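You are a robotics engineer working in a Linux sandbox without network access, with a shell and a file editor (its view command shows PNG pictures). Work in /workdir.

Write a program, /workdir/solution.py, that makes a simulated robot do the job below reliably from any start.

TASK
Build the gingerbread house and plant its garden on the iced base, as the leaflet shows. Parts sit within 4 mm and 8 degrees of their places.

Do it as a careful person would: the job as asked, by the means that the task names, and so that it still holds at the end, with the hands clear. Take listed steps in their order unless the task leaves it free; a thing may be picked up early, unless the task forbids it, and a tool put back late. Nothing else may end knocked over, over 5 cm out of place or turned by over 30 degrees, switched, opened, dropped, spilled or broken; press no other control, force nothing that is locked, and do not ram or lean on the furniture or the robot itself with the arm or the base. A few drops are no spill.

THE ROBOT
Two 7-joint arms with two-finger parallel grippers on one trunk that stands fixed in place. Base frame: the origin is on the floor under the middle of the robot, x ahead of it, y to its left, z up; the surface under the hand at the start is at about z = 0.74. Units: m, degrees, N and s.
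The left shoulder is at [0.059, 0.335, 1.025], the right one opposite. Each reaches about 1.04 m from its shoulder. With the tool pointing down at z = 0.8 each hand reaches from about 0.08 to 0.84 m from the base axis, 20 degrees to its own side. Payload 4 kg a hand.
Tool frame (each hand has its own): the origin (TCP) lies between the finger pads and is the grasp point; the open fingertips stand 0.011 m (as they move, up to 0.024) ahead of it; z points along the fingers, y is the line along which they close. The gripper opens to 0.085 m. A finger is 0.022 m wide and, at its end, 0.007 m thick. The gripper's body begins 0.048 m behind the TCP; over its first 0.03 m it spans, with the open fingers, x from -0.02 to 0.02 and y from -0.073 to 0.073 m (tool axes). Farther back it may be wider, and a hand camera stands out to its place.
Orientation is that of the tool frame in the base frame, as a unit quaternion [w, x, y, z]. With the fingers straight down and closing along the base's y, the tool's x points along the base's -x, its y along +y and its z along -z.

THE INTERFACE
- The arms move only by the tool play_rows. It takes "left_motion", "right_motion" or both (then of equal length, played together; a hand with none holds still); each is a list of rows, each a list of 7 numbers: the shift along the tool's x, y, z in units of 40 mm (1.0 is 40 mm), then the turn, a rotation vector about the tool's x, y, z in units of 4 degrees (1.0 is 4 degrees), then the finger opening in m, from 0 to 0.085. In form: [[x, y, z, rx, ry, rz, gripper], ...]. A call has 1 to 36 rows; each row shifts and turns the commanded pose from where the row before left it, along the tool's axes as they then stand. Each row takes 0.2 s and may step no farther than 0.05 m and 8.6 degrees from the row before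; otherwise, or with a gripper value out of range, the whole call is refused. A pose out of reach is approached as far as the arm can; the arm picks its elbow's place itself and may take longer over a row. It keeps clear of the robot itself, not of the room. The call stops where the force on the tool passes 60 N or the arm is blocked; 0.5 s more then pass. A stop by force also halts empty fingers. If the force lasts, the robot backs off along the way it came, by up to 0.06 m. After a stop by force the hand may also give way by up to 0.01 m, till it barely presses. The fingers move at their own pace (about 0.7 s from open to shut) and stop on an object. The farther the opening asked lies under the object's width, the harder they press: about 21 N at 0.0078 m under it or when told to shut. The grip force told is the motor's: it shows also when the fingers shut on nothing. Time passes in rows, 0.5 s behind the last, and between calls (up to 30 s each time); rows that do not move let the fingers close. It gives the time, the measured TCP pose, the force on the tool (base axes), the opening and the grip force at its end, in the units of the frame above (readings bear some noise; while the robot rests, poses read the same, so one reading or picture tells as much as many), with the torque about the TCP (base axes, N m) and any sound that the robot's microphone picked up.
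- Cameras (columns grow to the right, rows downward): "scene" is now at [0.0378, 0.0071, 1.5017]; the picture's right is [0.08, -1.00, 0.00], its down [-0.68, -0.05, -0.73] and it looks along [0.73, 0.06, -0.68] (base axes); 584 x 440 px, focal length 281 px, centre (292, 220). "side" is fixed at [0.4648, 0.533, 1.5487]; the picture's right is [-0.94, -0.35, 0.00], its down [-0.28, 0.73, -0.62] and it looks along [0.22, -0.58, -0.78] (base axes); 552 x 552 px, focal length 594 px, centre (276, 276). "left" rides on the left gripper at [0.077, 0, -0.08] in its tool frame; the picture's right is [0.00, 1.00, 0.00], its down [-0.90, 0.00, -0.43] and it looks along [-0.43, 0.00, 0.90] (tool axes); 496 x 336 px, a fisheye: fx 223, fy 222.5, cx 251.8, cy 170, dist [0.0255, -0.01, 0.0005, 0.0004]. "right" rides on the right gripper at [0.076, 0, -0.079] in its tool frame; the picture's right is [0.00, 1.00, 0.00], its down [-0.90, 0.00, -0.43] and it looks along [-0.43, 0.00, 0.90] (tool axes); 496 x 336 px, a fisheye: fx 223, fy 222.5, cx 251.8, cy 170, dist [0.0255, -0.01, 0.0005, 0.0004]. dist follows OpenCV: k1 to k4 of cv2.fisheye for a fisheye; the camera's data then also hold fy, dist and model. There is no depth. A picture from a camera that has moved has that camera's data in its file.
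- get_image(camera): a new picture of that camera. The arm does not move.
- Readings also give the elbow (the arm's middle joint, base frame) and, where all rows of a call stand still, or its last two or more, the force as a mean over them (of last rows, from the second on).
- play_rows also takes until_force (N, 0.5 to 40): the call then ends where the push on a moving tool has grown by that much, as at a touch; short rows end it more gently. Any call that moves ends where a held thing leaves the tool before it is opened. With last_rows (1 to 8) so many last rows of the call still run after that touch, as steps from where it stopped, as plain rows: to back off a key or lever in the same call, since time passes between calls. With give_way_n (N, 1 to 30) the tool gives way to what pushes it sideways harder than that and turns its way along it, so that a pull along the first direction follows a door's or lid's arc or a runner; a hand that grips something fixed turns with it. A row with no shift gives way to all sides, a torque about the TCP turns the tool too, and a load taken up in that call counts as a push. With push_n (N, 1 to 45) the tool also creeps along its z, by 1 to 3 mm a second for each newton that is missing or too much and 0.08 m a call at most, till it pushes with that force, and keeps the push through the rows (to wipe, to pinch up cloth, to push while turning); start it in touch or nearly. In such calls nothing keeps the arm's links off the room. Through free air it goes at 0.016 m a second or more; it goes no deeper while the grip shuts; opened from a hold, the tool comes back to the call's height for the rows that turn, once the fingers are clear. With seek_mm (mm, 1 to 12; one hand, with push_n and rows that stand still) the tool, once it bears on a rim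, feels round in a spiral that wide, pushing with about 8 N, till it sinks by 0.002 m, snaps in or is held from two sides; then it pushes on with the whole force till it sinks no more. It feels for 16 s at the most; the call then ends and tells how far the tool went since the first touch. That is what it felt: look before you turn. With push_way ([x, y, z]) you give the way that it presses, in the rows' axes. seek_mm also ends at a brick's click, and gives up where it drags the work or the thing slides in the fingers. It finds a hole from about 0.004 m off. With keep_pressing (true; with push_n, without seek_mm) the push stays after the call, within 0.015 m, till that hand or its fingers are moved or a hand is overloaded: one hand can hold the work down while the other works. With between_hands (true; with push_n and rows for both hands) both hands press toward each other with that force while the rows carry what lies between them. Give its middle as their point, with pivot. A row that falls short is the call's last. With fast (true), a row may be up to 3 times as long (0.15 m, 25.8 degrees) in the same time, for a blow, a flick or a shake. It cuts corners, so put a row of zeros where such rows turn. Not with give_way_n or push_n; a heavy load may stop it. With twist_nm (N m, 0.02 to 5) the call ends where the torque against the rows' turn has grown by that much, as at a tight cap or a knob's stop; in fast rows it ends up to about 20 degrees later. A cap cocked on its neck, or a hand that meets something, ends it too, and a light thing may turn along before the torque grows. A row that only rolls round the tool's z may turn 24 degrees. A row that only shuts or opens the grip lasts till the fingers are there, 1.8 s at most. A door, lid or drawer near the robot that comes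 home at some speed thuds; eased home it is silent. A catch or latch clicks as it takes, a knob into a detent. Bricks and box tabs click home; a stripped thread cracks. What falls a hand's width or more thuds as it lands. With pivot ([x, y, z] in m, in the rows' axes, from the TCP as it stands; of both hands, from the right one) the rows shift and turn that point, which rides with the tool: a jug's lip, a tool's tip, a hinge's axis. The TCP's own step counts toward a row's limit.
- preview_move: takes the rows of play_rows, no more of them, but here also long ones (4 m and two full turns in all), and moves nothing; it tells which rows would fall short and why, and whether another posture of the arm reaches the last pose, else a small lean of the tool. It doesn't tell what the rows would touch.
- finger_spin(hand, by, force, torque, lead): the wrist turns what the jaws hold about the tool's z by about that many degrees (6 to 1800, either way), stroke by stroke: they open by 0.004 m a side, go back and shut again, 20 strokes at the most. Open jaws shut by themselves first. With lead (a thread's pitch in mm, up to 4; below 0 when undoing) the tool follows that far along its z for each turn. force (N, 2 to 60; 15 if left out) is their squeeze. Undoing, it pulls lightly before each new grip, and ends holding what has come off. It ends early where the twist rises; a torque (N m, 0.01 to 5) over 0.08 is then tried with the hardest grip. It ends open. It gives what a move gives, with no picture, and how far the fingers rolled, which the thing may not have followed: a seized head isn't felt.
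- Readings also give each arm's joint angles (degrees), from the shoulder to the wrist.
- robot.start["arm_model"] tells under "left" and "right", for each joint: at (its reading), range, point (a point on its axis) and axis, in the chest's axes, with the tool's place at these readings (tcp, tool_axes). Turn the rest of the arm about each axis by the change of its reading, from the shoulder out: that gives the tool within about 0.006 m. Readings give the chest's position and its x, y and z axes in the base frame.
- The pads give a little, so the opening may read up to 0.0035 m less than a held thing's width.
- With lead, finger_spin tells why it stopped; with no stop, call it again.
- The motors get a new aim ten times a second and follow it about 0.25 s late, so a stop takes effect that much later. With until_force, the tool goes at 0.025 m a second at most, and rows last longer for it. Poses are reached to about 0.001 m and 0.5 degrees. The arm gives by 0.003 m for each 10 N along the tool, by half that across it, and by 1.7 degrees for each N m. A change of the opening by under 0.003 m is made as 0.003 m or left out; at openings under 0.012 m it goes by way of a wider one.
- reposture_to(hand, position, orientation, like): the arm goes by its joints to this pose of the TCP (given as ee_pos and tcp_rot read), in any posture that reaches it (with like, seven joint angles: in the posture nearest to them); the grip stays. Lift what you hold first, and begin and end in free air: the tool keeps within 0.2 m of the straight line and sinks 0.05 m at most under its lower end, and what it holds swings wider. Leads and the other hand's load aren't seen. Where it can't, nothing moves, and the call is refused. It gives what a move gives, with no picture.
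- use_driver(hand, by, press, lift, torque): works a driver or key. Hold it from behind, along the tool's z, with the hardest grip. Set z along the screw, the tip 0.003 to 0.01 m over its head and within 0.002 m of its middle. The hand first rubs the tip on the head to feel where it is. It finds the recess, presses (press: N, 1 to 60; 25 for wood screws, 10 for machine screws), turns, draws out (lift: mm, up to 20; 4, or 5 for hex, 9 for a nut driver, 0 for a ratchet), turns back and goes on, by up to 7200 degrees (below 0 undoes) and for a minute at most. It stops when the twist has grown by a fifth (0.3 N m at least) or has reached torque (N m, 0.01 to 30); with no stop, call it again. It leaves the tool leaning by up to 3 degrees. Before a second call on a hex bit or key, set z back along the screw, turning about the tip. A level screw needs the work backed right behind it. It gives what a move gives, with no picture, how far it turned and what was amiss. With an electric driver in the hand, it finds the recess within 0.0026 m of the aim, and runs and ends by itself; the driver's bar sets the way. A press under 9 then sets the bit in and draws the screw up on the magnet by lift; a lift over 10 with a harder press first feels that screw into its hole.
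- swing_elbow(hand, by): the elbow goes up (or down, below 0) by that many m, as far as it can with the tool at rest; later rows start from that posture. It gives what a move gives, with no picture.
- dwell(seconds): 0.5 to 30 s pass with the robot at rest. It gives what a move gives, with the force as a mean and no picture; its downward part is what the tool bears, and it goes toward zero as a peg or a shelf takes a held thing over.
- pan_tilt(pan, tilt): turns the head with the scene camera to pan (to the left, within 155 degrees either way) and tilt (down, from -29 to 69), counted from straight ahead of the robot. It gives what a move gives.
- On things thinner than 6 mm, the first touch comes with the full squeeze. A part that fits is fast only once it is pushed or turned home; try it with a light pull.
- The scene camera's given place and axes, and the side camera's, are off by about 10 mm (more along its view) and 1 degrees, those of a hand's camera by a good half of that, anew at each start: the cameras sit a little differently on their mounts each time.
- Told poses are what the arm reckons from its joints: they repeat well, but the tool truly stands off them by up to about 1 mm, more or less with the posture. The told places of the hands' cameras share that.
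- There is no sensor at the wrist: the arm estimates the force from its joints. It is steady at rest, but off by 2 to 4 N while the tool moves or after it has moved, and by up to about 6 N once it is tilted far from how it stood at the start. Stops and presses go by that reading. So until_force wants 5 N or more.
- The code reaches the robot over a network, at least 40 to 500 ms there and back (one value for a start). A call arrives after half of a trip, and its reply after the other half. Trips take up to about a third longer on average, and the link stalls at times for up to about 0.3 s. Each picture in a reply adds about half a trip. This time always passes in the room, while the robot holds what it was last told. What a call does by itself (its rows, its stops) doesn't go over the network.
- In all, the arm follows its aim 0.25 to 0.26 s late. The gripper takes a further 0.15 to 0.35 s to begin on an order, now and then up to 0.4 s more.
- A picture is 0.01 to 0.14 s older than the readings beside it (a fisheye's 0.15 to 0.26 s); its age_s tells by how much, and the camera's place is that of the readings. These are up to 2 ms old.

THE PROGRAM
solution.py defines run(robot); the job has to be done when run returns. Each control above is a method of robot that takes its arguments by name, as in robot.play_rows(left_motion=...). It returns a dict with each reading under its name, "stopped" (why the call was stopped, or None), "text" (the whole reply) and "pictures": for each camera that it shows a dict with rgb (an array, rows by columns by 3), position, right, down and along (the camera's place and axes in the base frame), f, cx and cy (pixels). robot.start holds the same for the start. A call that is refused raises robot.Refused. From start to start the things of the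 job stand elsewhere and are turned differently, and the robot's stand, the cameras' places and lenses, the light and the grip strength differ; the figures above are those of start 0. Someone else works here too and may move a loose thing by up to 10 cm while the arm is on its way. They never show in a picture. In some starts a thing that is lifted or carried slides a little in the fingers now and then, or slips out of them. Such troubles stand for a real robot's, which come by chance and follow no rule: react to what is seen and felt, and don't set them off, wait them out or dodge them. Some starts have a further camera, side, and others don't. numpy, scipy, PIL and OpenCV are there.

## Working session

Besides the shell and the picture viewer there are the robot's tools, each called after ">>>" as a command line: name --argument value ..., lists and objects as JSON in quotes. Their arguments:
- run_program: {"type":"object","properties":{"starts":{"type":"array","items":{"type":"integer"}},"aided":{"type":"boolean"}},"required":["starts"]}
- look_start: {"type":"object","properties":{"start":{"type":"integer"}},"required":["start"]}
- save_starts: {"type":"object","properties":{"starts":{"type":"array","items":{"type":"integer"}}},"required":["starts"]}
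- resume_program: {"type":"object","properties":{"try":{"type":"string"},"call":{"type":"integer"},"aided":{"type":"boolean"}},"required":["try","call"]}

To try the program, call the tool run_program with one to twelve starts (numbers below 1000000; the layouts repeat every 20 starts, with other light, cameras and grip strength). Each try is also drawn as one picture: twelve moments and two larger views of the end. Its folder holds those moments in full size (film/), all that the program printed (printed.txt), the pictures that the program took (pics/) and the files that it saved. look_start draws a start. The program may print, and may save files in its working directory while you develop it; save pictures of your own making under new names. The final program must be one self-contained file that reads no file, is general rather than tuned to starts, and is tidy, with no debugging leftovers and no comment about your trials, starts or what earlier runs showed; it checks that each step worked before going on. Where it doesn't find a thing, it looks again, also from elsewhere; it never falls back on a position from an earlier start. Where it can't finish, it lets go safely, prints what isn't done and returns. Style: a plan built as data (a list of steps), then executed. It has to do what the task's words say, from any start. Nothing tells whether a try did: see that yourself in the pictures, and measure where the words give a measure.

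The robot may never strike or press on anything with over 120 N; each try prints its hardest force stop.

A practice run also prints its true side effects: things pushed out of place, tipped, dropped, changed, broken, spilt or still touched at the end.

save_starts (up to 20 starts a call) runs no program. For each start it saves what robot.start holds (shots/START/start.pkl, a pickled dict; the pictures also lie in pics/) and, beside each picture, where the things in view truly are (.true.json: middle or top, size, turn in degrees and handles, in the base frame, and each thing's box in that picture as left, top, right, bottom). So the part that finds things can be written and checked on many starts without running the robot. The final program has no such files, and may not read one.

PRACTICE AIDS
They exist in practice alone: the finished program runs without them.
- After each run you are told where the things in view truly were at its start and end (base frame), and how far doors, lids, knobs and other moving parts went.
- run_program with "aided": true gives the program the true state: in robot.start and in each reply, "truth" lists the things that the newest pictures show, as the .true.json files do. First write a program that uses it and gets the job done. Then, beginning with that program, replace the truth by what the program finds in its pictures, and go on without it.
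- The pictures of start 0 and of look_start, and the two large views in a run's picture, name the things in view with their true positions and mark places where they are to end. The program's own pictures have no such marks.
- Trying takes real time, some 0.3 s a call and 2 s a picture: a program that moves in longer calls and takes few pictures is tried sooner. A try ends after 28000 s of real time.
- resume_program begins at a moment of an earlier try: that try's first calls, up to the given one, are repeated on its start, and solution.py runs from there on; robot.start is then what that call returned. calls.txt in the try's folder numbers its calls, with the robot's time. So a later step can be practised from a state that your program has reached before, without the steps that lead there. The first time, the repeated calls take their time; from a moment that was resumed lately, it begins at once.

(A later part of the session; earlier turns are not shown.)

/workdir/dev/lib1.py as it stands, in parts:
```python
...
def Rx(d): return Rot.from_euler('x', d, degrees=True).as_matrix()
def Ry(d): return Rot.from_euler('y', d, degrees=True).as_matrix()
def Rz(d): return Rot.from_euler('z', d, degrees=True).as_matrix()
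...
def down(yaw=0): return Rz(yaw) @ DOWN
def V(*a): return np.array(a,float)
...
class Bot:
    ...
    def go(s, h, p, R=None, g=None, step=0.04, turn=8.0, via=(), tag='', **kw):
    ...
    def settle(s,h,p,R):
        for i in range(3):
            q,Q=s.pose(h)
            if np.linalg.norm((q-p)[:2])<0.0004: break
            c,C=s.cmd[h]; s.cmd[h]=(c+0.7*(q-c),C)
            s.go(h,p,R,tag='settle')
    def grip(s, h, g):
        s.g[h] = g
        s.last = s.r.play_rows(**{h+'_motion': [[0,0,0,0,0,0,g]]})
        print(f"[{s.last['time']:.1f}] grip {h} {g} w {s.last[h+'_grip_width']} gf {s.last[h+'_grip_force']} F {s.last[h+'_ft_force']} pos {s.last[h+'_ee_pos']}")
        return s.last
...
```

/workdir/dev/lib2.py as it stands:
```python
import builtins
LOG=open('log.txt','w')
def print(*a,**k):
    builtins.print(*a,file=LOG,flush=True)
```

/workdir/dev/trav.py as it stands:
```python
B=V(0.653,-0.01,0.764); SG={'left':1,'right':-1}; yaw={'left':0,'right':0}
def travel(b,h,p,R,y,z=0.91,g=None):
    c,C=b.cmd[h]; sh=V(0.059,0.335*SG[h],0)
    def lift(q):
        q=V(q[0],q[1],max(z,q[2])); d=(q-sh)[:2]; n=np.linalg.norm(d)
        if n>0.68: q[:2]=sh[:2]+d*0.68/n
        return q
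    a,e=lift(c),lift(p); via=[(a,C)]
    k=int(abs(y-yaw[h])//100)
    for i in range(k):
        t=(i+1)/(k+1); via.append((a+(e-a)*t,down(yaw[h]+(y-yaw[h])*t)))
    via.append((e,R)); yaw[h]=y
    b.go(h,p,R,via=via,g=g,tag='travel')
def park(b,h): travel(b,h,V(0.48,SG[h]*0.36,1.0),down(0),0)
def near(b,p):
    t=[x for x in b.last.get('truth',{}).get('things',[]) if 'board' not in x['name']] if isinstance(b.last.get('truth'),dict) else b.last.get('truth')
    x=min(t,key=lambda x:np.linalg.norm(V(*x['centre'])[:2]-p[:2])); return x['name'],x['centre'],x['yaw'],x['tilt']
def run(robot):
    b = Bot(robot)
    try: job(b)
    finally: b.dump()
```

>>> run_program --starts '[4,5,6,7,8,9]' --aided true

```text
start 4: the program ran to its end; ended at 443 s after 196 calls; force stops 0; side effects: house lollipop3 on the floor; house side0 broken; house gable0 broken; house side1 broken; house gable1 broken; picture: runs/009_start4/film.png
truly, at the start (base frame, m): gingerbread wall middle [0.723, 0.235, 0.773], turned -90.0 degrees; gingerbread gable middle [0.793, 0.235, 0.792], turned -90.0 degrees; gingerbread roof middle [0.648, 0.235, 0.759], turned 0.0 degrees; gingerbread wall middle [0.723, -0.255, 0.773], turned -90.0 degrees; gingerbread gable middle [0.793, -0.255, 0.792], turned -90.0 degrees; gingerbread roof middle [0.648, -0.255, 0.759], turned 0.0 degrees; peppermint stick middle [0.799, -0.01, 0.764], turned 0.0 degrees; sugar tree middle [0.568, 0.155, 0.78], turned -90.0 degrees; sugar tree middle [0.568, 0.251, 0.78], turned -90.0 degrees; sugar tree middle [0.568, -0.25, 0.78], turned -90.0 degrees; orange lollipop middle [0.568, 0.203, 0.78], turned -90.0 degrees; orange lollipop middle [0.568, -0.31, 0.78], turned -90.0 degrees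; red toadstool middle [0.568, 0.299, 0.771], turned -90.0 degrees; red toadstool middle [0.568, -0.19, 0.771], turned -90.0 degrees; iced base middle [0.653, -0.01, 0.759], turned -90.0 degrees; green work board middle [0.683, -0.01, 0.752], turned -90.0 degrees
truly, at the end (base frame, m): gingerbread wall middle [-10.304, -8.096, -59.975], turned -90.0 degrees; gingerbread gable middle [0.566, -0.011, 0.769], turned -89.0 degrees; gingerbread roof middle [0.656, 0.014, 0.79], turned 61.0 degrees; gingerbread wall middle [-13.303, -8.095, -59.975], turned -90.0 degrees; gingerbread gable middle [-14.306, -8.094, -59.956], turned -90.0 degrees; gingerbread roof middle [0.653, -0.046, 0.788], turned -93.0 degrees; peppermint stick middle [0.655, -0.008, 0.785], turned -89.0 degrees; sugar tree middle [0.653, -0.108, 0.78], turned -90.0 degrees; sugar tree middle [0.713, 0.086, 0.78], turned -90.0 degrees; sugar tree middle [0.712, -0.107, 0.78], turned -90.0 degrees; orange lollipop middle [0.215, -0.812, 0.008], turned 52.0 degrees; orange lollipop middle [0.586, -0.035, 0.787], turned 29.0 degrees; red toadstool middle [0.633, 0.086, 0.771], turned -90.0 degrees; red toadstool middle [0.583, -0.1, 0.771], turned -90.0 degrees

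start 5: the program ran to its end; ended at 404 s after 190 calls; force stops 0; side effects: house lollipop4 on the floor; house side0 broken; house gable0 broken; house side1 broken; house gable1 broken; picture: runs/009_start5/film.png
truly, at the start (base frame, m): gingerbread wall middle [0.723, 0.235, 0.773], turned -90.0 degrees; gingerbread gable middle [0.793, 0.235, 0.792], turned -90.0 degrees; gingerbread roof middle [0.648, 0.235, 0.759], turned 0.0 degrees; gingerbread wall middle [0.723, -0.255, 0.773], turned -90.0 degrees; gingerbread gable middle [0.793, -0.255, 0.792], turned -90.0 degrees; gingerbread roof middle [0.648, -0.255, 0.759], turned 0.0 degrees; peppermint stick middle [0.799, -0.01, 0.764], turned 0.0 degrees; sugar tree middle [0.568, 0.155, 0.78], turned -90.0 degrees; sugar tree middle [0.568, 0.251, 0.78], turned -90.0 degrees; sugar tree middle [0.568, -0.25, 0.78], turned -90.0 degrees; orange lollipop middle [0.568, 0.203, 0.78], turned -90.0 degrees; orange lollipop middle [0.568, -0.31, 0.78], turned -90.0 degrees; red toadstool middle [0.568, 0.299, 0.771], turned -90.0 degrees; red toadstool middle [0.568, -0.19, 0.771], turned -90.0 degrees; iced base middle [0.653, -0.01, 0.759], turned -90.0 degrees; green work board middle [0.683, -0.01, 0.752], turned -90.0 degrees
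truly, at the end (base frame, m): gingerbread wall middle [-10.303, -8.096, -59.975], turned -90.0 degrees; gingerbread gable middle [0.566, -0.011, 0.768], turned -90.0 degrees; gingerbread roof middle [0.661, 0.018, 0.795], turned 67.0 degrees; gingerbread wall middle [-13.303, -8.095, -59.975], turned -90.0 degrees; gingerbread gable middle [-14.306, -8.094, -59.956], turned -90.0 degrees; gingerbread roof middle [0.657, -0.053, 0.793], turned -98.0 degrees; peppermint stick middle [0.651, -0.013, 0.783], turned -98.0 degrees; sugar tree middle [0.653, -0.107, 0.78], turned -90.0 degrees; sugar tree middle [0.713, 0.086, 0.78], turned -90.0 degrees; sugar tree middle [0.713, -0.107, 0.78], turned -90.0 degrees; orange lollipop middle [0.585, 0.012, 0.785], turned -132.0 degrees; orange lollipop middle [0.914, -0.616, 0.008], turned 62.0 degrees; red toadstool middle [0.634, 0.086, 0.771], turned -90.0 degrees; red toadstool middle [0.583, -0.1, 0.771], turned -90.0 degrees

start 6: the program ran to its end; ended at 387 s after 179 calls; force stops 0; side effects: none; picture: runs/009_start6/film.png
truly, at the start (base frame, m): gingerbread wall middle [0.723, 0.235, 0.773], turned -90.0 degrees; gingerbread gable middle [0.793, 0.235, 0.792], turned -90.0 degrees; gingerbread roof middle [0.648, 0.235, 0.759], turned 0.0 degrees; gingerbread wall middle [0.723, -0.255, 0.773], turned -90.0 degrees; gingerbread gable middle [0.793, -0.255, 0.792], turned -90.0 degrees; gingerbread roof middle [0.648, -0.255, 0.759], turned 0.0 degrees; peppermint stick middle [0.799, -0.01, 0.764], turned 0.0 degrees; sugar tree middle [0.568, 0.155, 0.78], turned -90.0 degrees; sugar tree middle [0.568, 0.251, 0.78], turned -90.0 degrees; sugar tree middle [0.568, -0.25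, 0.78], turned -90.0 degrees; orange lollipop middle [0.568, 0.203, 0.78], turned -90.0 degrees; orange lollipop middle [0.568, -0.31, 0.78], turned -90.0 degrees; red toadstool middle [0.568, 0.299, 0.771], turned -90.0 degrees; red toadstool middle [0.568, -0.19, 0.771], turned -90.0 degrees; iced base middle [0.653, -0.01, 0.759], turned -90.0 degrees; green work board middle [0.683, -0.01, 0.752], turned -90.0 degrees
truly, at the end (base frame, m): gingerbread wall middle [0.653, 0.03, 0.789], turned 180.0 degrees; gingerbread gable middle [0.614, -0.01, 0.808], turned -90.0 degrees; gingerbread roof middle [0.653, 0.025, 0.842], turned 90.0 degrees; gingerbread wall middle [0.653, -0.051, 0.789], turned 0.0 degrees; gingerbread gable middle [0.693, -0.01, 0.808], turned -90.0 degrees; gingerbread roof middle [0.653, -0.045, 0.842], turned -90.0 degrees; peppermint stick middle [0.654, -0.01, 0.859], turned -90.0 degrees; sugar tree middle [0.653, -0.107, 0.78], turned -90.0 degrees; sugar tree middle [0.713, 0.086, 0.78], turned -90.0 degrees; sugar tree middle [0.713, -0.107, 0.78], turned -90.0 degrees; orange lollipop middle [0.574, 0.02, 0.78], turned -180.0 degrees; orange lollipop middle [0.575, -0.04, 0.78], turned 0.0 degrees; red toadstool middle [0.634, 0.087, 0.771], turned -90.0 degrees; red toadstool middle [0.583, -0.101, 0.771], turned -90.0 degrees

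start 7: the program ran to its end; ended at 391 s after 182 calls; force stops 0; side effects: house side1 broken; picture: runs/009_start7/film.png
truly, at the start (base frame, m): gingerbread wall middle [0.723, 0.235, 0.773], turned -90.0 degrees; gingerbread gable middle [0.793, 0.235, 0.792], turned -90.0 degrees; gingerbread roof middle [0.648, 0.235, 0.759], turned 0.0 degrees; gingerbread wall middle [0.723, -0.255, 0.773], turned -90.0 degrees; gingerbread gable middle [0.793, -0.255, 0.792], turned -90.0 degrees; gingerbread roof middle [0.648, -0.255, 0.759], turned 0.0 degrees; peppermint stick middle [0.799, -0.01, 0.764], turned 0.0 degrees; sugar tree middle [0.568, 0.155, 0.78], turned -90.0 degrees; sugar tree middle [0.568, 0.251, 0.78], turned -90.0 degrees; sugar tree middle [0.568, -0.25, 0.78], turned -90.0 degrees; orange lollipop middle [0.568, 0.203, 0.78], turned -90.0 degrees; orange lollipop middle [0.568, -0.31, 0.78], turned -90.0 degrees; red toadstool middle [0.568, 0.299, 0.771], turned -90.0 degrees; red toadstool middle [0.568, -0.19, 0.771], turned -90.0 degrees; iced base middle [0.653, -0.01, 0.759], turned -90.0 degrees; green work board middle [0.683, -0.01, 0.752], turned -90.0 degrees
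truly, at the end (base frame, m): gingerbread wall middle [0.653, 0.029, 0.789], turned -180.0 degrees; gingerbread gable middle [0.613, -0.011, 0.808], turned -90.0 degrees; gingerbread roof middle [0.653, 0.024, 0.842], turned 90.0 degrees; gingerbread wall middle [-13.303, -8.095, -59.975], turned -90.0 degrees; gingerbread gable middle [0.693, -0.011, 0.808], turned -90.0 degrees; gingerbread roof middle [0.653, -0.046, 0.842], turned -90.0 degrees; peppermint stick middle [0.654, -0.011, 0.858], turned -90.0 degrees; sugar tree middle [0.653, -0.107, 0.78], turned -90.0 degrees; sugar tree middle [0.714, 0.086, 0.78], turned -90.0 degrees; sugar tree middle [0.714, -0.108, 0.78], turned -90.0 degrees; orange lollipop middle [0.575, 0.019, 0.78], turned -180.0 degrees; orange lollipop middle [0.575, -0.04, 0.78], turned 0.0 degrees; red toadstool middle [0.633, 0.086, 0.771], turned -90.0 degrees; red toadstool middle [0.583, -0.1, 0.771], turned -90.0 degrees

start 8: the program ran to its end; ended at 431 s after 201 calls; force stops 0; side effects: house side0 broken; house gable1 broken; picture: runs/009_start8/film.png
truly, at the start (base frame, m): gingerbread wall middle [0.723, 0.235, 0.773], turned -90.0 degrees; gingerbread gable middle [0.793, 0.235, 0.792], turned -90.0 degrees; gingerbread roof middle [0.648, 0.235, 0.759], turned 0.0 degrees; gingerbread wall middle [0.723, -0.255, 0.773], turned -90.0 degrees; gingerbread gable middle [0.793, -0.255, 0.792], turned -90.0 degrees; gingerbread roof middle [0.648, -0.255, 0.759], turned 0.0 degrees; peppermint stick middle [0.799, -0.01, 0.764], turned 0.0 degrees; sugar tree middle [0.568, 0.155, 0.78], turned -90.0 degrees; sugar tree middle [0.568, 0.251, 0.78], turned -90.0 degrees; sugar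 tree middle [0.568, -0.25, 0.78], turned -90.0 degrees; orange lollipop middle [0.568, 0.203, 0.78], turned -90.0 degrees; orange lollipop middle [0.568, -0.31, 0.78], turned -90.0 degrees; red toadstool middle [0.568, 0.299, 0.771], turned -90.0 degrees; red toadstool middle [0.568, -0.19, 0.771], turned -90.0 degrees; iced base middle [0.653, -0.01, 0.759], turned -90.0 degrees; green work board middle [0.683, -0.01, 0.752], turned -90.0 degrees
truly, at the end (base frame, m): gingerbread wall middle [-10.304, -8.096, -59.975], turned -90.0 degrees; gingerbread gable middle [0.61, -0.011, 0.808], turned -88.0 degrees; gingerbread roof middle [0.671, 0.055, 0.791], turned 122.0 degrees; gingerbread wall middle [0.652, -0.051, 0.789], turned 0.0 degrees; gingerbread gable middle [-14.306, -8.094, -59.956], turned -90.0 degrees; gingerbread roof middle [0.677, -0.118, 0.777], turned -140.0 degrees; peppermint stick middle [0.652, -0.032, 0.8], turned -178.0 degrees; sugar tree middle [0.636, -0.144, 0.769], turned 57.0 degrees; sugar tree middle [0.657, 0.106, 0.773], turned -92.0 degrees; sugar tree middle [0.721, -0.101, 0.785], turned -91.0 degrees; orange lollipop middle [0.574, 0.019, 0.78], turned -180.0 degrees; orange lollipop middle [0.574, -0.04, 0.78], turned 0.0 degrees; red toadstool middle [0.633, 0.087, 0.771], turned -90.0 degrees; red toadstool middle [0.583, -0.1, 0.771], turned -90.0 degrees

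start 9: the program ran to its end; ended at 402 s after 187 calls; force stops 0; side effects: house side1 broken; picture: runs/009_start9/film.png
truly, at the start (base frame, m): gingerbread wall middle [0.723, 0.235, 0.773], turned -90.0 degrees; gingerbread gable middle [0.793, 0.235, 0.792], turned -90.0 degrees; gingerbread roof middle [0.648, 0.235, 0.759], turned 0.0 degrees; gingerbread wall middle [0.723, -0.255, 0.773], turned -90.0 degrees; gingerbread gable middle [0.793, -0.255, 0.792], turned -90.0 degrees; gingerbread roof middle [0.648, -0.255, 0.759], turned 0.0 degrees; peppermint stick middle [0.799, -0.01, 0.764], turned 0.0 degrees; sugar tree middle [0.568, 0.155, 0.78], turned -90.0 degrees; sugar tree middle [0.568, 0.251, 0.78], turned -90.0 degrees; sugar tree middle [0.568, -0.25, 0.78], turned -90.0 degrees; orange lollipop middle [0.568, 0.203, 0.78], turned -90.0 degrees; orange lollipop middle [0.568, -0.31, 0.78], turned -90.0 degrees; red toadstool middle [0.568, 0.299, 0.771], turned -90.0 degrees; red toadstool middle [0.568, -0.19, 0.771], turned -90.0 degrees; iced base middle [0.653, -0.01, 0.759], turned -90.0 degrees; green work board middle [0.683, -0.01, 0.752], turned -90.0 degrees
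truly, at the end (base frame, m): gingerbread wall middle [0.653, 0.029, 0.789], turned 180.0 degrees; gingerbread gable middle [0.612, -0.011, 0.808], turned -90.0 degrees; gingerbread roof middle [0.653, 0.024, 0.842], turned 90.0 degrees; gingerbread wall middle [-13.304, -8.095, -59.975], turned -90.0 degrees; gingerbread gable middle [0.694, -0.011, 0.808], turned -90.0 degrees; gingerbread roof middle [0.617, -0.256, 0.759], turned 0.0 degrees; peppermint stick middle [0.653, -0.064, 0.822], turned -90.0 degrees; sugar tree middle [0.653, -0.108, 0.78], turned -90.0 degrees; sugar tree middle [0.713, 0.087, 0.78], turned -90.0 degrees; sugar tree middle [0.713, -0.108, 0.78], turned -90.0 degrees; orange lollipop middle [0.574, 0.019, 0.78], turned -174.0 degrees; orange lollipop middle [0.574, -0.041, 0.78], turned 0.0 degrees; red toadstool middle [0.633, 0.087, 0.771], turned -85.0 degrees; red toadstool middle [0.583, -0.101, 0.771], turned -90.0 degrees
```

```bash
cd /workdir; for i in 4 5 6 7 8 9; do echo == $i; grep -E "grip (left|right) 0.004 " runs/009_start$i/log.txt | cut -c1-110;  done; grep -E "HELD|MOVED" runs/009_start9/log.txt | cut -c1-120 | grep -v " left w"
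```

```text
== 4
[16.2] grip left 0.004 w 0.0071 gf 33.7 F [1.1, -0.1, 0.5] pos [0.7226, 0.2357, 0.793]
[43.4] grip right 0.004 w 0.0061 gf 32.2 F [0.7, 0.4, 0.0] pos [0.7227, -0.2552, 0.7927]
[70.3] grip right 0.004 w 0.0027 gf 27.9 F [-0.9, 0.2, -0.7] pos [0.7888, -0.2545, 0.8165]
[101.4] grip left 0.004 w 0.0061 gf 32.7 F [0.9, -1.3, 0.3] pos [0.789, 0.2353, 0.8164]
== 5
[14.3] grip left 0.004 w 0.0064 gf 34.9 F [0.6, -1.8, 0.9] pos [0.7226, 0.2344, 0.7938]
[41.8] grip right 0.004 w 0.006 gf 34.5 F [1.1, -0.1, 1.8] pos [0.7229, -0.2552, 0.7931]
[64.3] grip right 0.004 w 0.0029 gf 29.8 F [0.0, 2.1, 0.7] pos [0.789, -0.2551, 0.816]
[95.3] grip left 0.004 w 0.006 gf 35.0 F [0.6, -1.6, 1.7] pos [0.7894, 0.2354, 0.8161]
== 6
[12.3] grip left 0.004 w 0.006 gf 7.2 F [0.4, 0.0, -1.0] pos [0.7233, 0.2348, 0.7931]
[36.0] grip right 0.004 w 0.006 gf 6.1 F [-0.6, 0.2, -0.1] pos [0.7235, -0.2547, 0.7929]
[58.0] grip right 0.004 w 0.006 gf 4.9 F [0.0, 0.2, 1.1] pos [0.789, -0.2552, 0.8166]
[85.7] grip left 0.004 w 0.006 gf 5.8 F [-0.4, 1.9, -1.1] pos [0.7892, 0.2348, 0.8166]
== 7
[12.1] grip left 0.004 w 0.006 gf 5.7 F [0.0, 1.3, 0.4] pos [0.7228, 0.2349, 0.7942]
[37.2] grip right 0.004 w 0.0064 gf 32.3 F [0.5, 1.1, -0.5] pos [0.7226, -0.2555, 0.7929]
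[63.6] grip right 0.004 w 0.006 gf 6.1 F [-1.2, 1.6, 0.9] pos [0.7892, -0.2551, 0.8151]
[92.4] grip left 0.004 w 0.006 gf 6.5 F [0.0, 0.9, -1.4] pos [0.7885, 0.2351, 0.8156]
== 8
[15.2] grip left 0.004 w 0.0077 gf 20.0 F [-2.6, 0.9, -0.8] pos [0.7232, 0.2346, 0.7931]
[41.0] grip right 0.004 w 0.006 gf 9.5 F [0.4, -0.3, 0.7] pos [0.7228, -0.2551, 0.7925]
[65.3] grip right 0.004 w 0.0027 gf 30.6 F [-0.9, 0.7, 1.5] pos [0.7888, -0.2549, 0.8159]
[98.0] grip left 0.004 w 0.006 gf 10.2 F [-0.2, 0.1, -0.6] pos [0.7896, 0.2342, 0.8158]
== 9
[12.2] grip left 0.004 w 0.0059 gf 5.0 F [-0.7, 2.1, 0.3] pos [0.723, 0.2347, 0.7927]
[37.4] grip right 0.004 w 0.0072 gf 21.0 F [-1.1, -0.7, -0.1] pos [0.7227, -0.2548, 0.7929]
[61.2] grip right 0.004 w 0.0059 gf 19.5 F [-0.6, -1.2, 1.4] pos [0.7889, -0.2549, 0.8155]
[92.3] grip left 0.004 w 0.0059 gf 3.9 F [-0.1, 0.3, 1.1] pos [0.789, 0.2351, 0.8161]
   HELD wall left before [-0.0, 0.0, 20.0] -90.0 0 w 0.0275 gf 0.0
   HELD wall left gripped [-0.0, -0.0, 20.0] -90.0 1 w 0.0059 gf 5.0
   HELD wall left lifted [-0.0, -0.0, 20.0] -90.0 1 w 0.0059 gf 5.4
   HELD wall left over [-1.0, -0.0, 21.0] 180.0 1 w 0.0059 gf 5.4
   HELD wall left in [-0.0, -0.0, 21.0] 180.0 0 w 0.0059 gf 5.5
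   HELD wall left left [-1.0, -0.0, 66.0] 180.0 0 w 0.02 gf 0.1
   HELD wall right before [-0.0, 0.0, 20.0] -90.0 0 w 0.0284 gf 0.1
   HELD wall right gripped [284.0, -70.0, 3.0] 180.0 0 w 0.0072 gf 21.0
   HELD wall right lifted [284.0, -70.0, 34.0] 180.0 0 w 0.0072 gf 20.7
   HELD wall right over [0.0, 79.0, 33.0] 180.0 0 w 0.0072 gf 20.3
   HELD wall right in [-0.0, 79.0, 19.0] 180.0 0 w 0.0072 gf 20.7
   HELD wall right left [-1.0, 79.0, 64.0] 180.0 0 w 0.02 gf 0.1
   HELD gable right before [-6.0, 3.0, 24.0] -90.0 0 w 0.0281 gf 0.0
   HELD gable right gripped [-5.0, -0.0, 23.0] -90.0 4 w 0.0059 gf 19.5
   HELD gable right lifted [-6.0, 0.0, 22.0] -90.0 4 w 0.0059 gf 20.1
   HELD gable right over [-6.0, 0.0, 23.0] -90.0 0 w 0.0059 gf 20.1
   HELD gable right in [-6.0, 0.0, 23.0] -90.0 0 w 0.0059 gf 20.0
   HELD gable right left [-15.0, 1.0, 68.0] -90.0 0 w 0.02 gf 0.1
   HELD gable left before [-5.0, -3.0, 23.0] -90.0 0 w 0.0281 gf 0.1
   HELD gable left gripped [-5.0, 0.0, 24.0] -90.0 4 w 0.0059 gf 3.9
   HELD gable left lifted [-5.0, 0.0, 24.0] -90.0 4 w 0.0059 gf 4.3
   HELD gable left over [-5.0, 0.0, 23.0] -90.0 0 w 0.0059 gf 3.5
   HELD gable left in [-5.0, 1.0, 23.0] -90.0 0 w 0.0059 gf 4.4
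   HELD gable left left [-15.0, 1.0, 68.0] -90.0 0 w 0.02 gf 0.1
   HELD roof left before [-0.0, -0.0, 21.0] 0.0 0 w 0.0347 gf 0.1
   HELD roof left gripped [-0.0, -0.0, 21.0] 0.0 0 w 0.0176 gf 5.5
   HELD roof left lifted [-0.0, -0.0, 20.0] 0.0 0 w 0.0176 gf 5.7
   HELD roof left over [0.0, 0.0, 21.0] 90.0 35 w 0.0176 gf 5.6
   HELD roof left in [0.0, 0.0, 21.0] 90.0 35 w 0.0176 gf 5.7
   HELD roof left left [1.0, -0.0, 65.0] 90.0 35 w 0.032 gf 0.0
   HELD roof right before [31.0, -2.0, 20.0] 0.0 0 w 0.0347 gf 0.1
   HELD roof right gripped [31.0, -2.0, 20.0] 0.0 0 w 0.0148 gf 0.0
   HELD roof right lifted [31.0, -2.0, 50.0] 0.0 0 w 0.0148 gf 0.1
   HELD roof right over [44.0, 0.0, 75.0] 90.0 35 w 0.0148 gf 0.0
   HELD roof right in [57.0, 0.0, 58.0] 90.0 35 w 0.0148 gf 0.0
   HELD roof right left [57.0, 1.0, 103.0] 90.0 35 w 0.032 gf 0.0
   HELD stick right before [-0.0, -0.0, 23.0] 0.0 9 w 0.0259 gf 0.0
   HELD stick right gripped [0.0, 0.0, 24.0] 0.0 9 w 0.0121 gf 3.1
   HELD stick right lifted [-0.0, -0.0, 24.0] 0.0 9 w 0.0121 gf 3.6
   HELD stick right over [1.0, 1.0, 23.0] -90.0 19 w 0.0121 gf 4.1
   HELD stick right in [1.0, 1.0, 23.0] -90.0 19 w 0.0121 gf 3.8
   HELD stick right left [-35.0, 54.0, 98.0] -90.0 57 w 0.0256 gf 0.0
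   HELD tree left before [-0.0, 0.0, 11.0] -90.0 0 w 0.036 gf 0.1
   HELD tree left gripped [-0.0, 0.0, 11.0] -90.0 0 w 0.022 gf 5.5
   HELD tree left lifted [-1.0, -0.0, 11.0] -90.0 0 w 0.022 gf 5.4
   HELD tree left over [-0.0, -0.0, 10.0] -90.0 0 w 0.022 gf 5.2
   HELD tree left in [0.0, 0.0, 10.0] -90.0 0 w 0.022 gf 5.3
   HELD tree left left [-0.0, -0.0, 54.0] -90.0 0 w 0.0344 gf 0.0
   HELD tree right before [0.0, -0.0, 11.0] -90.0 0 w 0.0356 gf 0.1
   HELD tree right gripped [0.0, 0.0, 10.0] -90.0 0 w 0.022 gf 5.9
   HELD tree right lifted [1.0, -0.0, 10.0] -90.0 0 w 0.022 gf 5.8
   HELD tree right over [1.0, -0.0, 10.0] -90.0 0 w 0.022 gf 5.7
   HELD tree right in [1.0, 0.0, 10.0] -90.0 0 w 0.022 gf 5.6
   HELD tree right left [1.0, 0.0, 54.0] -90.0 0 w 0.0344 gf 0.0
   HELD tree right before [0.0, 0.0, 9.0] -90.0 0 w 0.0344 gf 0.2
   HELD tree right gripped [0.0, -0.0, 9.0] -90.0 0 w 0.022 gf 6.2
   HELD tree right lifted [0.0, -0.0, 10.0] -90.0 0 w 0.022 gf 5.8
   HELD tree right over [0.0, 0.0, 9.0] -90.0 0 w 0.022 gf 6.4
   HELD tree right in [1.0, 0.0, 9.0] -90.0 0 w 0.022 gf 6.1
   HELD tree right left [1.0, -0.0, 55.0] -90.0 0 w 0.0344 gf 0.1
   HELD lolli left before [5.0, -1.0, 31.0] -90.0 0 w 0.0344 gf 0.0
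   HELD lolli left gripped [5.0, -1.0, 31.0] -90.0 0 w 0.0196 gf 5.3
   HELD lolli left lifted [5.0, 0.0, 30.0] -90.0 0 w 0.0196 gf 6.3
   HELD lolli left over [6.0, -1.0, 30.0] -174.0 0 w 0.0193 gf 6.0
   HELD lolli left in [6.0, -1.0, 31.0] -174.0 0 w 0.0193 gf 5.8
   HELD lolli left left [18.0, -1.0, 75.0] -174.0 0 w 0.0337 gf 0.0
   HELD lolli right before [5.0, -0.0, 32.0] -90.0 0 w 0.0373 gf 0.1
   HELD lolli right gripped [5.0, -0.0, 32.0] -90.0 0 w 0.0196 gf 5.3
   HELD lolli right lifted [6.0, -0.0, 31.0] -90.0 0 w 0.0196 gf 5.2
   HELD lolli right over [6.0, -1.0, 31.0] 0.0 0 w 0.0196 gf 5.5
   HELD lolli right in [6.0, -1.0, 32.0] 0.0 0 w 0.0196 gf 5.2
   HELD lolli right left [18.0, -1.0, 74.0] 0.0 0 w 0.034 gf 0.0
   HELD toad left before [-0.0, 1.0, 23.0] -90.0 0 w 0.0367 gf 0.0
   HELD toad left gripped [0.0, 0.0, 23.0] -90.0 0 w 0.0209 gf 5.4
   HELD toad left lifted [-0.0, -0.0, 23.0] -90.0 0 w 0.0209 gf 6.4
   HELD toad left over [0.0, -0.0, 23.0] -85.0 0 w 0.0209 gf 5.3
   HELD toad left in [0.0, 0.0, 23.0] -85.0 0 w 0.0209 gf 6.1
   HELD toad left left [0.0, -0.0, 67.0] -85.0 0 w 0.034 gf 0.2
   HELD toad right before [0.0, 0.0, 23.0] -90.0 0 w 0.0367 gf 0.0
   HELD toad right gripped [0.0, 0.0, 23.0] -90.0 0 w 0.0209 gf 5.9
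   HELD toad right lifted [0.0, -0.0, 24.0] -90.0 0 w 0.0209 gf 6.2
   HELD toad right over [0.0, -0.0, 24.0] -90.0 0 w 0.0209 gf 6.0
   HELD toad right in [1.0, -0.0, 23.0] -90.0 0 w 0.0209 gf 6.1
   HELD toad right left [1.0, -0.0, 67.0] -90.0 0 w 0.034 gf 0.0
```

```bash
cd /workdir; cat > dev/e9.py <<'E'
def things(b):
    t=b.last.get('truth'); t=t['things'] if isinstance(t,dict) else t
    return [x for x in t if 'board' not in x['name'] and 'leaflet' not in x['name']]
MODES={'a':[0.012,0.0055],'b':[0.012,0.005],'c':[0.009,0.005],'d':[0.008,0.0045],'e':[0.012,0.004],'f':[0.007,0.004],'g':[0.0055],'h':[0.005]}
def job(b):
    def test(h,p,R,y,tag,order):
        travel(b,h,p+Z*0.045-V(0.004,0,0)*(p[0]>0.78),R,y,g=0.028)
        b.go(h,p,R,step=0.01,tag='down'); b.settle(h,p,R)
        for m in order:
            out=[]
            for g in MODES[m]:
                b.grip(h,g); out.append((g,b.last[h+'_grip_width'],b.last[h+'_grip_force']))
            r=b.r.dwell(seconds=1.0); b.last=r
            ok=any(tag in x['name'] and np.linalg.norm(V(*x['centre'])-p)<0.04 for x in things(b))
            print('RES',tag,h,m,out,r[h+'_grip_width'],r[h+'_grip_force'],'ok' if ok else 'BROKEN')
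            b.grip(h,0.028)
            if not ok: break
        b.go(h,p+Z*0.045-V(0.004,0,0)*(p[0]>0.78),R)
    park(b,'left'); park(b,'right')
    for h in ('left','right'):
        s=SG[h]; y=-0.01+s*0.245
        test(h,V(0.723,y,0.793),down(90*s),90*s,'wall','aaagggbbbccchhh' if s>0 else 'cccdddfffeee')
        R=Rx(-12*s)@down(90*s)
        test(h,V(0.793,y,0.748)+Ry(-3.5)@V(0,0,0.068),Ry(-3.5)@R,90*s,'gable','fffdddeeehhh' if s>0 else 'bbbeeehhhfff')
        park(b,h)
E
cat dev/lib2.py dev/lib1.py dev/trav.py dev/e9.py > solution.py
```

```text
(no output)
```

>>> run_program --starts '[4,5,8]' --aided true

```text
start 4: the program ran to its end; ended at 203 s after 124 calls; force stops 0; side effects: house side0 broken; house gable0 broken; house side1 broken; house gable1 broken; picture: runs/010_start4/film.png
truly, at the start (base frame, m): gingerbread wall middle [0.723, 0.235, 0.773], turned -90.0 degrees; gingerbread gable middle [0.793, 0.235, 0.792], turned -90.0 degrees; gingerbread roof middle [0.648, 0.235, 0.759], turned 0.0 degrees; gingerbread wall middle [0.723, -0.255, 0.773], turned -90.0 degrees; gingerbread gable middle [0.793, -0.255, 0.792], turned -90.0 degrees; gingerbread roof middle [0.648, -0.255, 0.759], turned 0.0 degrees; peppermint stick middle [0.799, -0.01, 0.764], turned 0.0 degrees; sugar tree middle [0.568, 0.155, 0.78], turned -90.0 degrees; sugar tree middle [0.568, 0.251, 0.78], turned -90.0 degrees; sugar tree middle [0.568, -0.25, 0.78], turned -90.0 degrees; orange lollipop middle [0.568, 0.203, 0.78], turned -90.0 degrees; orange lollipop middle [0.568, -0.31, 0.78], turned -90.0 degrees; red toadstool middle [0.568, 0.299, 0.771], turned -90.0 degrees; red toadstool middle [0.568, -0.19, 0.771], turned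 -90.0 degrees; iced base middle [0.653, -0.01, 0.759], turned -90.0 degrees; green work board middle [0.683, -0.01, 0.752], turned -90.0 degrees
truly, at the end (base frame, m): gingerbread wall middle [-10.304, -8.096, -59.975], turned -90.0 degrees; gingerbread gable middle [-11.306, -8.095, -59.956], turned -90.0 degrees; gingerbread roof middle [0.648, 0.235, 0.759], turned 0.0 degrees; gingerbread wall middle [-13.304, -8.095, -59.975], turned -90.0 degrees; gingerbread gable middle [0.793, -0.255, 0.792], turned -90.0 degrees; gingerbread roof middle [0.648, -0.255, 0.759], turned 0.0 degrees; peppermint stick middle [0.799, -0.01, 0.764], turned 0.0 degrees; sugar tree middle [0.568, 0.155, 0.78], turned -90.0 degrees; sugar tree middle [0.568, 0.251, 0.78], turned -90.0 degrees; sugar tree middle [0.568, -0.25, 0.78], turned -90.0 degrees; orange lollipop middle [0.568, 0.203, 0.78], turned -90.0 degrees; orange lollipop middle [0.568, -0.31, 0.78], turned -90.0 degrees; red toadstool middle [0.568, 0.299, 0.771], turned -90.0 degrees; red toadstool middle [0.568, -0.19, 0.771], turned -90.0 degrees

start 5: the program ran to its end; ended at 195 s after 134 calls; force stops 0; side effects: house side0 broken; house gable0 broken; house side1 broken; house gable1 broken; picture: runs/010_start5/film.png
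truly, at the start (base frame, m): gingerbread wall middle [0.723, 0.235, 0.773], turned -90.0 degrees; gingerbread gable middle [0.793, 0.235, 0.792], turned -90.0 degrees; gingerbread roof middle [0.648, 0.235, 0.759], turned 0.0 degrees; gingerbread wall middle [0.723, -0.255, 0.773], turned -90.0 degrees; gingerbread gable middle [0.793, -0.255, 0.792], turned -90.0 degrees; gingerbread roof middle [0.648, -0.255, 0.759], turned 0.0 degrees; peppermint stick middle [0.799, -0.01, 0.764], turned 0.0 degrees; sugar tree middle [0.568, 0.155, 0.78], turned -90.0 degrees; sugar tree middle [0.568, 0.251, 0.78], turned -90.0 degrees; sugar tree middle [0.568, -0.25, 0.78], turned -90.0 degrees; orange lollipop middle [0.568, 0.203, 0.78], turned -90.0 degrees; orange lollipop middle [0.568, -0.31, 0.78], turned -90.0 degrees; red toadstool middle [0.568, 0.299, 0.771], turned -90.0 degrees; red toadstool middle [0.568, -0.19, 0.771], turned -90.0 degrees; iced base middle [0.653, -0.01, 0.759], turned -90.0 degrees; green work board middle [0.683, -0.01, 0.752], turned -90.0 degrees
truly, at the end (base frame, m): gingerbread wall middle [-10.303, -8.096, -59.975], turned -90.0 degrees; gingerbread gable middle [-11.306, -8.095, -59.956], turned -90.0 degrees; gingerbread roof middle [0.648, 0.235, 0.759], turned 0.0 degrees; gingerbread wall middle [-13.304, -8.095, -59.975], turned -90.0 degrees; gingerbread gable middle [0.793, -0.255, 0.792], turned -90.0 degrees; gingerbread roof middle [0.648, -0.255, 0.759], turned 0.0 degrees; peppermint stick middle [0.799, -0.01, 0.764], turned 0.0 degrees; sugar tree middle [0.568, 0.155, 0.78], turned -90.0 degrees; sugar tree middle [0.568, 0.251, 0.78], turned -90.0 degrees; sugar tree middle [0.568, -0.25, 0.78], turned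 -90.0 degrees; orange lollipop middle [0.568, 0.203, 0.78], turned -90.0 degrees; orange lollipop middle [0.568, -0.31, 0.78], turned -90.0 degrees; red toadstool middle [0.568, 0.299, 0.771], turned -90.0 degrees; red toadstool middle [0.568, -0.19, 0.771], turned -90.0 degrees

start 8: the program ran to its end; ended at 196 s after 123 calls; force stops 0; side effects: house side0 broken; house gable0 broken; house side1 broken; house gable1 broken; picture: runs/010_start8/film.png
truly, at the start (base frame, m): gingerbread wall middle [0.723, 0.235, 0.773], turned -90.0 degrees; gingerbread gable middle [0.793, 0.235, 0.792], turned -90.0 degrees; gingerbread roof middle [0.648, 0.235, 0.759], turned 0.0 degrees; gingerbread wall middle [0.723, -0.255, 0.773], turned -90.0 degrees; gingerbread gable middle [0.793, -0.255, 0.792], turned -90.0 degrees; gingerbread roof middle [0.648, -0.255, 0.759], turned 0.0 degrees; peppermint stick middle [0.799, -0.01, 0.764], turned 0.0 degrees; sugar tree middle [0.568, 0.155, 0.78], turned -90.0 degrees; sugar tree middle [0.568, 0.251, 0.78], turned -90.0 degrees; sugar tree middle [0.568, -0.25, 0.78], turned -90.0 degrees; orange lollipop middle [0.568, 0.203, 0.78], turned -90.0 degrees; orange lollipop middle [0.568, -0.31, 0.78], turned -90.0 degrees; red toadstool middle [0.568, 0.299, 0.771], turned -90.0 degrees; red toadstool middle [0.568, -0.19, 0.771], turned -90.0 degrees; iced base middle [0.653, -0.01, 0.759], turned -90.0 degrees; green work board middle [0.683, -0.01, 0.752], turned -90.0 degrees
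truly, at the end (base frame, m): gingerbread wall middle [-10.304, -8.096, -59.975], turned -90.0 degrees; gingerbread gable middle [-11.306, -8.095, -59.956], turned -90.0 degrees; gingerbread roof middle [0.648, 0.235, 0.759], turned 0.0 degrees; gingerbread wall middle [-13.303, -8.095, -59.975], turned -90.0 degrees; gingerbread gable middle [0.783, -0.255, 0.791], turned -90.0 degrees; gingerbread roof middle [0.648, -0.255, 0.759], turned 0.0 degrees; peppermint stick middle [0.799, -0.01, 0.764], turned 0.0 degrees; sugar tree middle [0.568, 0.155, 0.78], turned -90.0 degrees; sugar tree middle [0.568, 0.251, 0.78], turned -90.0 degrees; sugar tree middle [0.568, -0.25, 0.78], turned -90.0 degrees; orange lollipop middle [0.568, 0.203, 0.78], turned -90.0 degrees; orange lollipop middle [0.568, -0.31, 0.78], turned -90.0 degrees; red toadstool middle [0.568, 0.299, 0.771], turned -90.0 degrees; red toadstool middle [0.568, -0.19, 0.771], turned -90.0 degrees
```

```bash
cd /workdir; for d in runs/010_*; do echo == $d; grep RES $d/log.txt | cut -c5-120;  done
```

```text
== runs/010_start4
wall left a [(0.012, 0.0116, 0.0), (0.0055, 0.0061, 1.1)] 0.0061 1.3 ok
wall left a [(0.012, 0.0119, 0.0), (0.0055, 0.0061, 0.5)] 0.0061 0.1 ok
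wall left a [(0.012, 0.0119, 0.1), (0.0055, 0.0061, 0.0)] 0.0061 0.1 ok
wall left g [(0.0055, 0.0061, 0.1)] 0.0061 0.0 ok
wall left g [(0.0055, 0.0065, 0.1)] 0.0065 0.1 ok
wall left g [(0.0055, 0.0061, 3.2)] 0.0061 3.4 ok
wall left b [(0.012, 0.0119, 0.1), (0.005, 0.0071, 25.9)] 0.0065 32.2 BROKEN
gable left f [(0.007, 0.0082, 0.1), (0.004, 0.0061, 16.3)] 0.0027 28.5 BROKEN
wall right c [(0.009, 0.0092, 0.1), (0.005, 0.0061, 4.4)] 0.0061 4.5 ok
wall right c [(0.009, 0.0099, 0.0), (0.005, 0.0061, 4.3)] 0.0061 4.6 ok
wall right c [(0.009, 0.0099, 0.2), (0.005, 0.0061, 5.7)] 0.0061 5.2 ok
wall right d [(0.008, 0.0082, 0.1), (0.0045, 0.0061, 6.4)] 0.0061 6.2 ok
wall right d [(0.008, 0.0082, 0.0), (0.0045, 0.0061, 5.5)] 0.0061 4.8 ok
wall right d [(0.008, 0.0082, 0.0), (0.0045, 0.0061, 6.7)] 0.0061 5.7 ok
wall right f [(0.007, 0.0082, 0.1), (0.004, 0.0068, 33.1)] 0.0068 33.2 BROKEN
gable right b [(0.012, 0.0119, 0.0), (0.005, 0.0061, 32.6)] 0.0061 32.3 ok
gable right b [(0.012, 0.0119, 0.1), (0.005, 0.0061, 6.4)] 0.0061 6.6 ok
gable right b [(0.012, 0.0119, 0.2), (0.005, 0.0061, 6.1)] 0.0061 6.2 ok
gable right e [(0.012, 0.0119, 0.0), (0.004, 0.0061, 32.8)] 0.0061 33.1 ok
gable right e [(0.012, 0.0119, 0.1), (0.004, 0.0061, 32.5)] 0.0061 32.5 ok
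gable right e [(0.012, 0.0119, 0.1), (0.004, 0.0061, 30.7)] 0.0061 33.3 ok
gable right h [(0.005, 0.0061, 32.3)] 0.0061 32.2 ok
gable right h [(0.005, 0.0061, 31.9)] 0.0061 31.6 ok
gable right h [(0.005, 0.0061, 32.3)] 0.0061 32.7 ok
gable right f [(0.007, 0.0082, 0.0), (0.004, 0.0061, 32.7)] 0.0061 32.4 ok
gable right f [(0.007, 0.0061, 0.1), (0.004, 0.0061, 32.2)] 0.0061 32.0 ok
gable right f [(0.007, 0.0061, 0.5), (0.004, 0.0061, 31.7)] 0.0061 31.9 ok
== runs/010_start5
wall left a [(0.012, 0.0116, 0.0), (0.0055, 0.006, 1.6)] 0.006 1.8 ok
wall left a [(0.012, 0.012, 0.0), (0.0055, 0.006, 0.1)] 0.006 0.5 ok
wall left a [(0.012, 0.012, 0.2), (0.0055, 0.006, 0.0)] 0.006 0.0 ok
wall left g [(0.0055, 0.0064, 0.0)] 0.0064 0.0 ok
wall left g [(0.0055, 0.006, 5.1)] 0.006 5.2 ok
wall left g [(0.0055, 0.006, 0.1)] 0.006 0.1 ok
wall left b [(0.012, 0.012, 0.1), (0.005, 0.006, 6.5)] 0.006 6.4 ok
wall left b [(0.012, 0.012, 0.0), (0.005, 0.0068, 34.7)] 0.0068 35.1 BROKEN
gable left f [(0.007, 0.0081, 0.1), (0.004, 0.0032, 30.0)] 0.0029 29.9 BROKEN
wall right c [(0.009, 0.0085, 0.0), (0.005, 0.006, 4.2)] 0.006 4.4 ok
wall right c [(0.009, 0.01, 0.1), (0.005, 0.006, 6.1)] 0.006 6.1 ok
wall right c [(0.009, 0.01, 0.1), (0.005, 0.006, 5.5)] 0.006 5.5 ok
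wall right d [(0.008, 0.0081, 0.0), (0.0045, 0.006, 6.6)] 0.006 6.4 ok
wall right d [(0.008, 0.0081, 0.1), (0.0045, 0.006, 5.3)] 0.006 5.4 ok
wall right d [(0.008, 0.0081, 0.1), (0.0045, 0.006, 6.8)] 0.006 7.0 ok
wall right f [(0.007, 0.0081, 0.0), (0.004, 0.0064, 34.9)] 0.0064 35.2 BROKEN
gable right b [(0.012, 0.012, 0.0), (0.005, 0.006, 34.4)] 0.006 33.5 ok
gable right b [(0.012, 0.012, 0.0), (0.005, 0.006, 7.1)] 0.006 6.9 ok
gable right b [(0.012, 0.012, 0.1), (0.005, 0.006, 33.9)] 0.006 34.4 ok
gable right e [(0.012, 0.012, 0.0), (0.004, 0.006, 34.8)] 0.006 34.2 ok
gable right e [(0.012, 0.012, 0.0), (0.004, 0.006, 34.6)] 0.006 34.2 ok
gable right e [(0.012, 0.012, 0.0), (0.004, 0.006, 34.8)] 0.006 34.2 ok
gable right h [(0.005, 0.006, 5.9)] 0.006 6.7 ok
gable right h [(0.005, 0.006, 34.7)] 0.006 34.4 ok
gable right h [(0.005, 0.006, 6.9)] 0.006 6.1 ok
gable right f [(0.007, 0.0081, 0.0), (0.004, 0.006, 34.6)] 0.006 34.4 ok
gable right f [(0.007, 0.0081, 0.1), (0.004, 0.006, 34.4)] 0.006 35.2 ok
gable right f [(0.007, 0.006, 0.3), (0.004, 0.006, 33.7)] 0.006 34.3 ok
== runs/010_start8
wall left a [(0.012, 0.0116, 0.1), (0.0055, 0.006, 1.6)] 0.006 1.5 ok
wall left a [(0.012, 0.0121, 0.1), (0.0055, 0.006, 0.2)] 0.006 0.4 ok
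wall left a [(0.012, 0.0121, 0.1), (0.0055, 0.006, 0.0)] 0.006 0.1 ok
wall left g [(0.0055, 0.006, 0.0)] 0.006 0.1 ok
wall left g [(0.0055, 0.0065, 0.1)] 0.0065 0.1 ok
wall left g [(0.0055, 0.006, 3.3)] 0.006 3.1 ok
wall left b [(0.012, 0.0121, 0.1), (0.005, 0.0071, 36.7)] 0.0071 19.8 BROKEN
gable left f [(0.007, 0.0068, 0.2), (0.004, 0.0027, 9.1)] 0.0027 30.4 BROKEN
wall right c [(0.009, 0.0088, 0.1), (0.005, 0.006, 2.8)] 0.006 2.4 ok
wall right c [(0.009, 0.01, 0.0), (0.005, 0.006, 6.5)] 0.006 6.2 ok
wall right c [(0.009, 0.01, 0.1), (0.005, 0.006, 6.4)] 0.006 6.5 ok
wall right d [(0.008, 0.008, 0.1), (0.0045, 0.006, 6.7)] 0.006 7.1 ok
wall right d [(0.008, 0.008, 0.1), (0.0045, 0.006, 5.2)] 0.006 5.7 ok
wall right d [(0.008, 0.008, 0.2), (0.0045, 0.006, 7.2)] 0.006 7.0 ok
wall right f [(0.007, 0.006, 0.2), (0.004, 0.0065, 36.5)] 0.0065 35.9 BROKEN
gable right b [(0.012, 0.0121, 0.0), (0.005, 0.006, 34.9)] 0.006 35.6 ok
gable right b [(0.012, 0.0121, 0.0), (0.005, 0.006, 7.0)] 0.006 7.1 ok
gable right b [(0.012, 0.0121, 0.1), (0.005, 0.006, 25.7)] 0.006 35.2 ok
gable right e [(0.012, 0.0121, 0.1), (0.004, 0.006, 35.8)] 0.006 35.7 ok
gable right e [(0.012, 0.0121, 0.1), (0.004, 0.006, 36.0)] 0.006 35.3 ok
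gable right e [(0.012, 0.0121, 0.0), (0.004, 0.006, 35.9)] 0.006 35.5 ok
gable right h [(0.005, 0.006, 34.8)] 0.006 34.7 ok
gable right h [(0.005, 0.006, 35.4)] 0.006 34.4 ok
gable right h [(0.005, 0.006, 6.6)] 0.006 6.9 ok
gable right f [(0.007, 0.006, 0.1), (0.004, 0.006, 35.0)] 0.006 35.3 ok
gable right f [(0.007, 0.006, 0.2), (0.004, 0.006, 34.9)] 0.006 34.8 ok
gable right f [(0.007, 0.006, 0.3), (0.004, 0.006, 34.3)] 0.006 34.4 ok
```

```bash
cd /workdir; cat > dev/e9.py <<'E'
def things(b):
    t=b.last.get('truth'); t=t['things'] if isinstance(t,dict) else t
    return [x for x in t if 'board' not in x['name'] and 'leaflet' not in x['name']]
MODES={'a':[0.012,0.0055],'b':[0.012,0.005],'c':[0.009,0.005],'d':[0.008,0.0045],'e':[0.012,0.004],'f':[0.007,0.004],'g':[0.0055],'h':[0.005],'i':[0.008,0.0048],'j':[0.010,0.0045],'k':[0.008,0.004],'l':[0.003]}
def job(b):
    def test(h,p,R,y,tag,order):
        travel(b,h,p+Z*0.045-V(0.004,0,0)*(p[0]>0.78),R,y,g=0.028)
        b.go(h,p,R,step=0.01,tag='down'); b.settle(h,p,R)
        for m in order:
            if m in '0345': 
                b.go(h,p,Rz(float(m))@R); yw=m; continue
            out=[]
            for g in MODES[m]:
                b.grip(h,g); out.append((g,b.last[h+'_grip_width'],b.last[h+'_grip_force']))
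            r=b.r.dwell(seconds=0.5); b.last=r
            ok=any(tag in x['name'] and np.linalg.norm(V(*x['centre'])-p)<0.04 for x in things(b))
            print('RES',tag,h,yw,m,out,r[h+'_grip_width'],r[h+'_grip_force'],'ok' if ok else 'BROKEN')
            b.grip(h,0.028)
            if not ok: break
        b.go(h,p+Z*0.045-V(0.004,0,0)*(p[0]>0.78),R)
    park(b,'left'); park(b,'right')
    for h in ('left','right'):
        s=SG[h]; y=-0.01+s*0.245
        test(h,V(0.723,y,0.793),down(90*s),90*s,'wall','0ddddcccc4ddeehhllff0jjkk' if s>0 else '4ddccee5eehhllff0ddddkk')
        R=Rx(-12*s)@down(90*s)
        test(h,V(0.793,y,0.748)+Ry(-3.5)@V(0,0,0.068),Ry(-3.5)@R,90*s,'gable','0ddddcccciii4ddeehhllff' if s>0 else '0ddddcccciiijjkk4ddeehhllff5eeff')
        park(b,h)
E
cat dev/lib2.py dev/lib1.py dev/trav.py dev/e9.py > solution.py
cat > dev/res.py <<'E'
import sys,glob,re,collections,ast
D=collections.defaultdict(list)
for d in sorted(glob.glob(f'/workdir/runs/{sys.argv[1]}_*')):
    for l in open(d+'/log.txt'):
        if l.startswith('RES'):
            w=l.split(); D[(w[1],w[2],w[3],w[4])].append(f"{float(w[-2]):.0f}"+('' if float(w[-3])<0.0063 else f'({float(w[-3])*1000:.1f})')+('X' if w[-1]!='ok' else ''))
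for k,v in D.items(): print(*k,' '.join(v))
E
```

```text
(no output)
```

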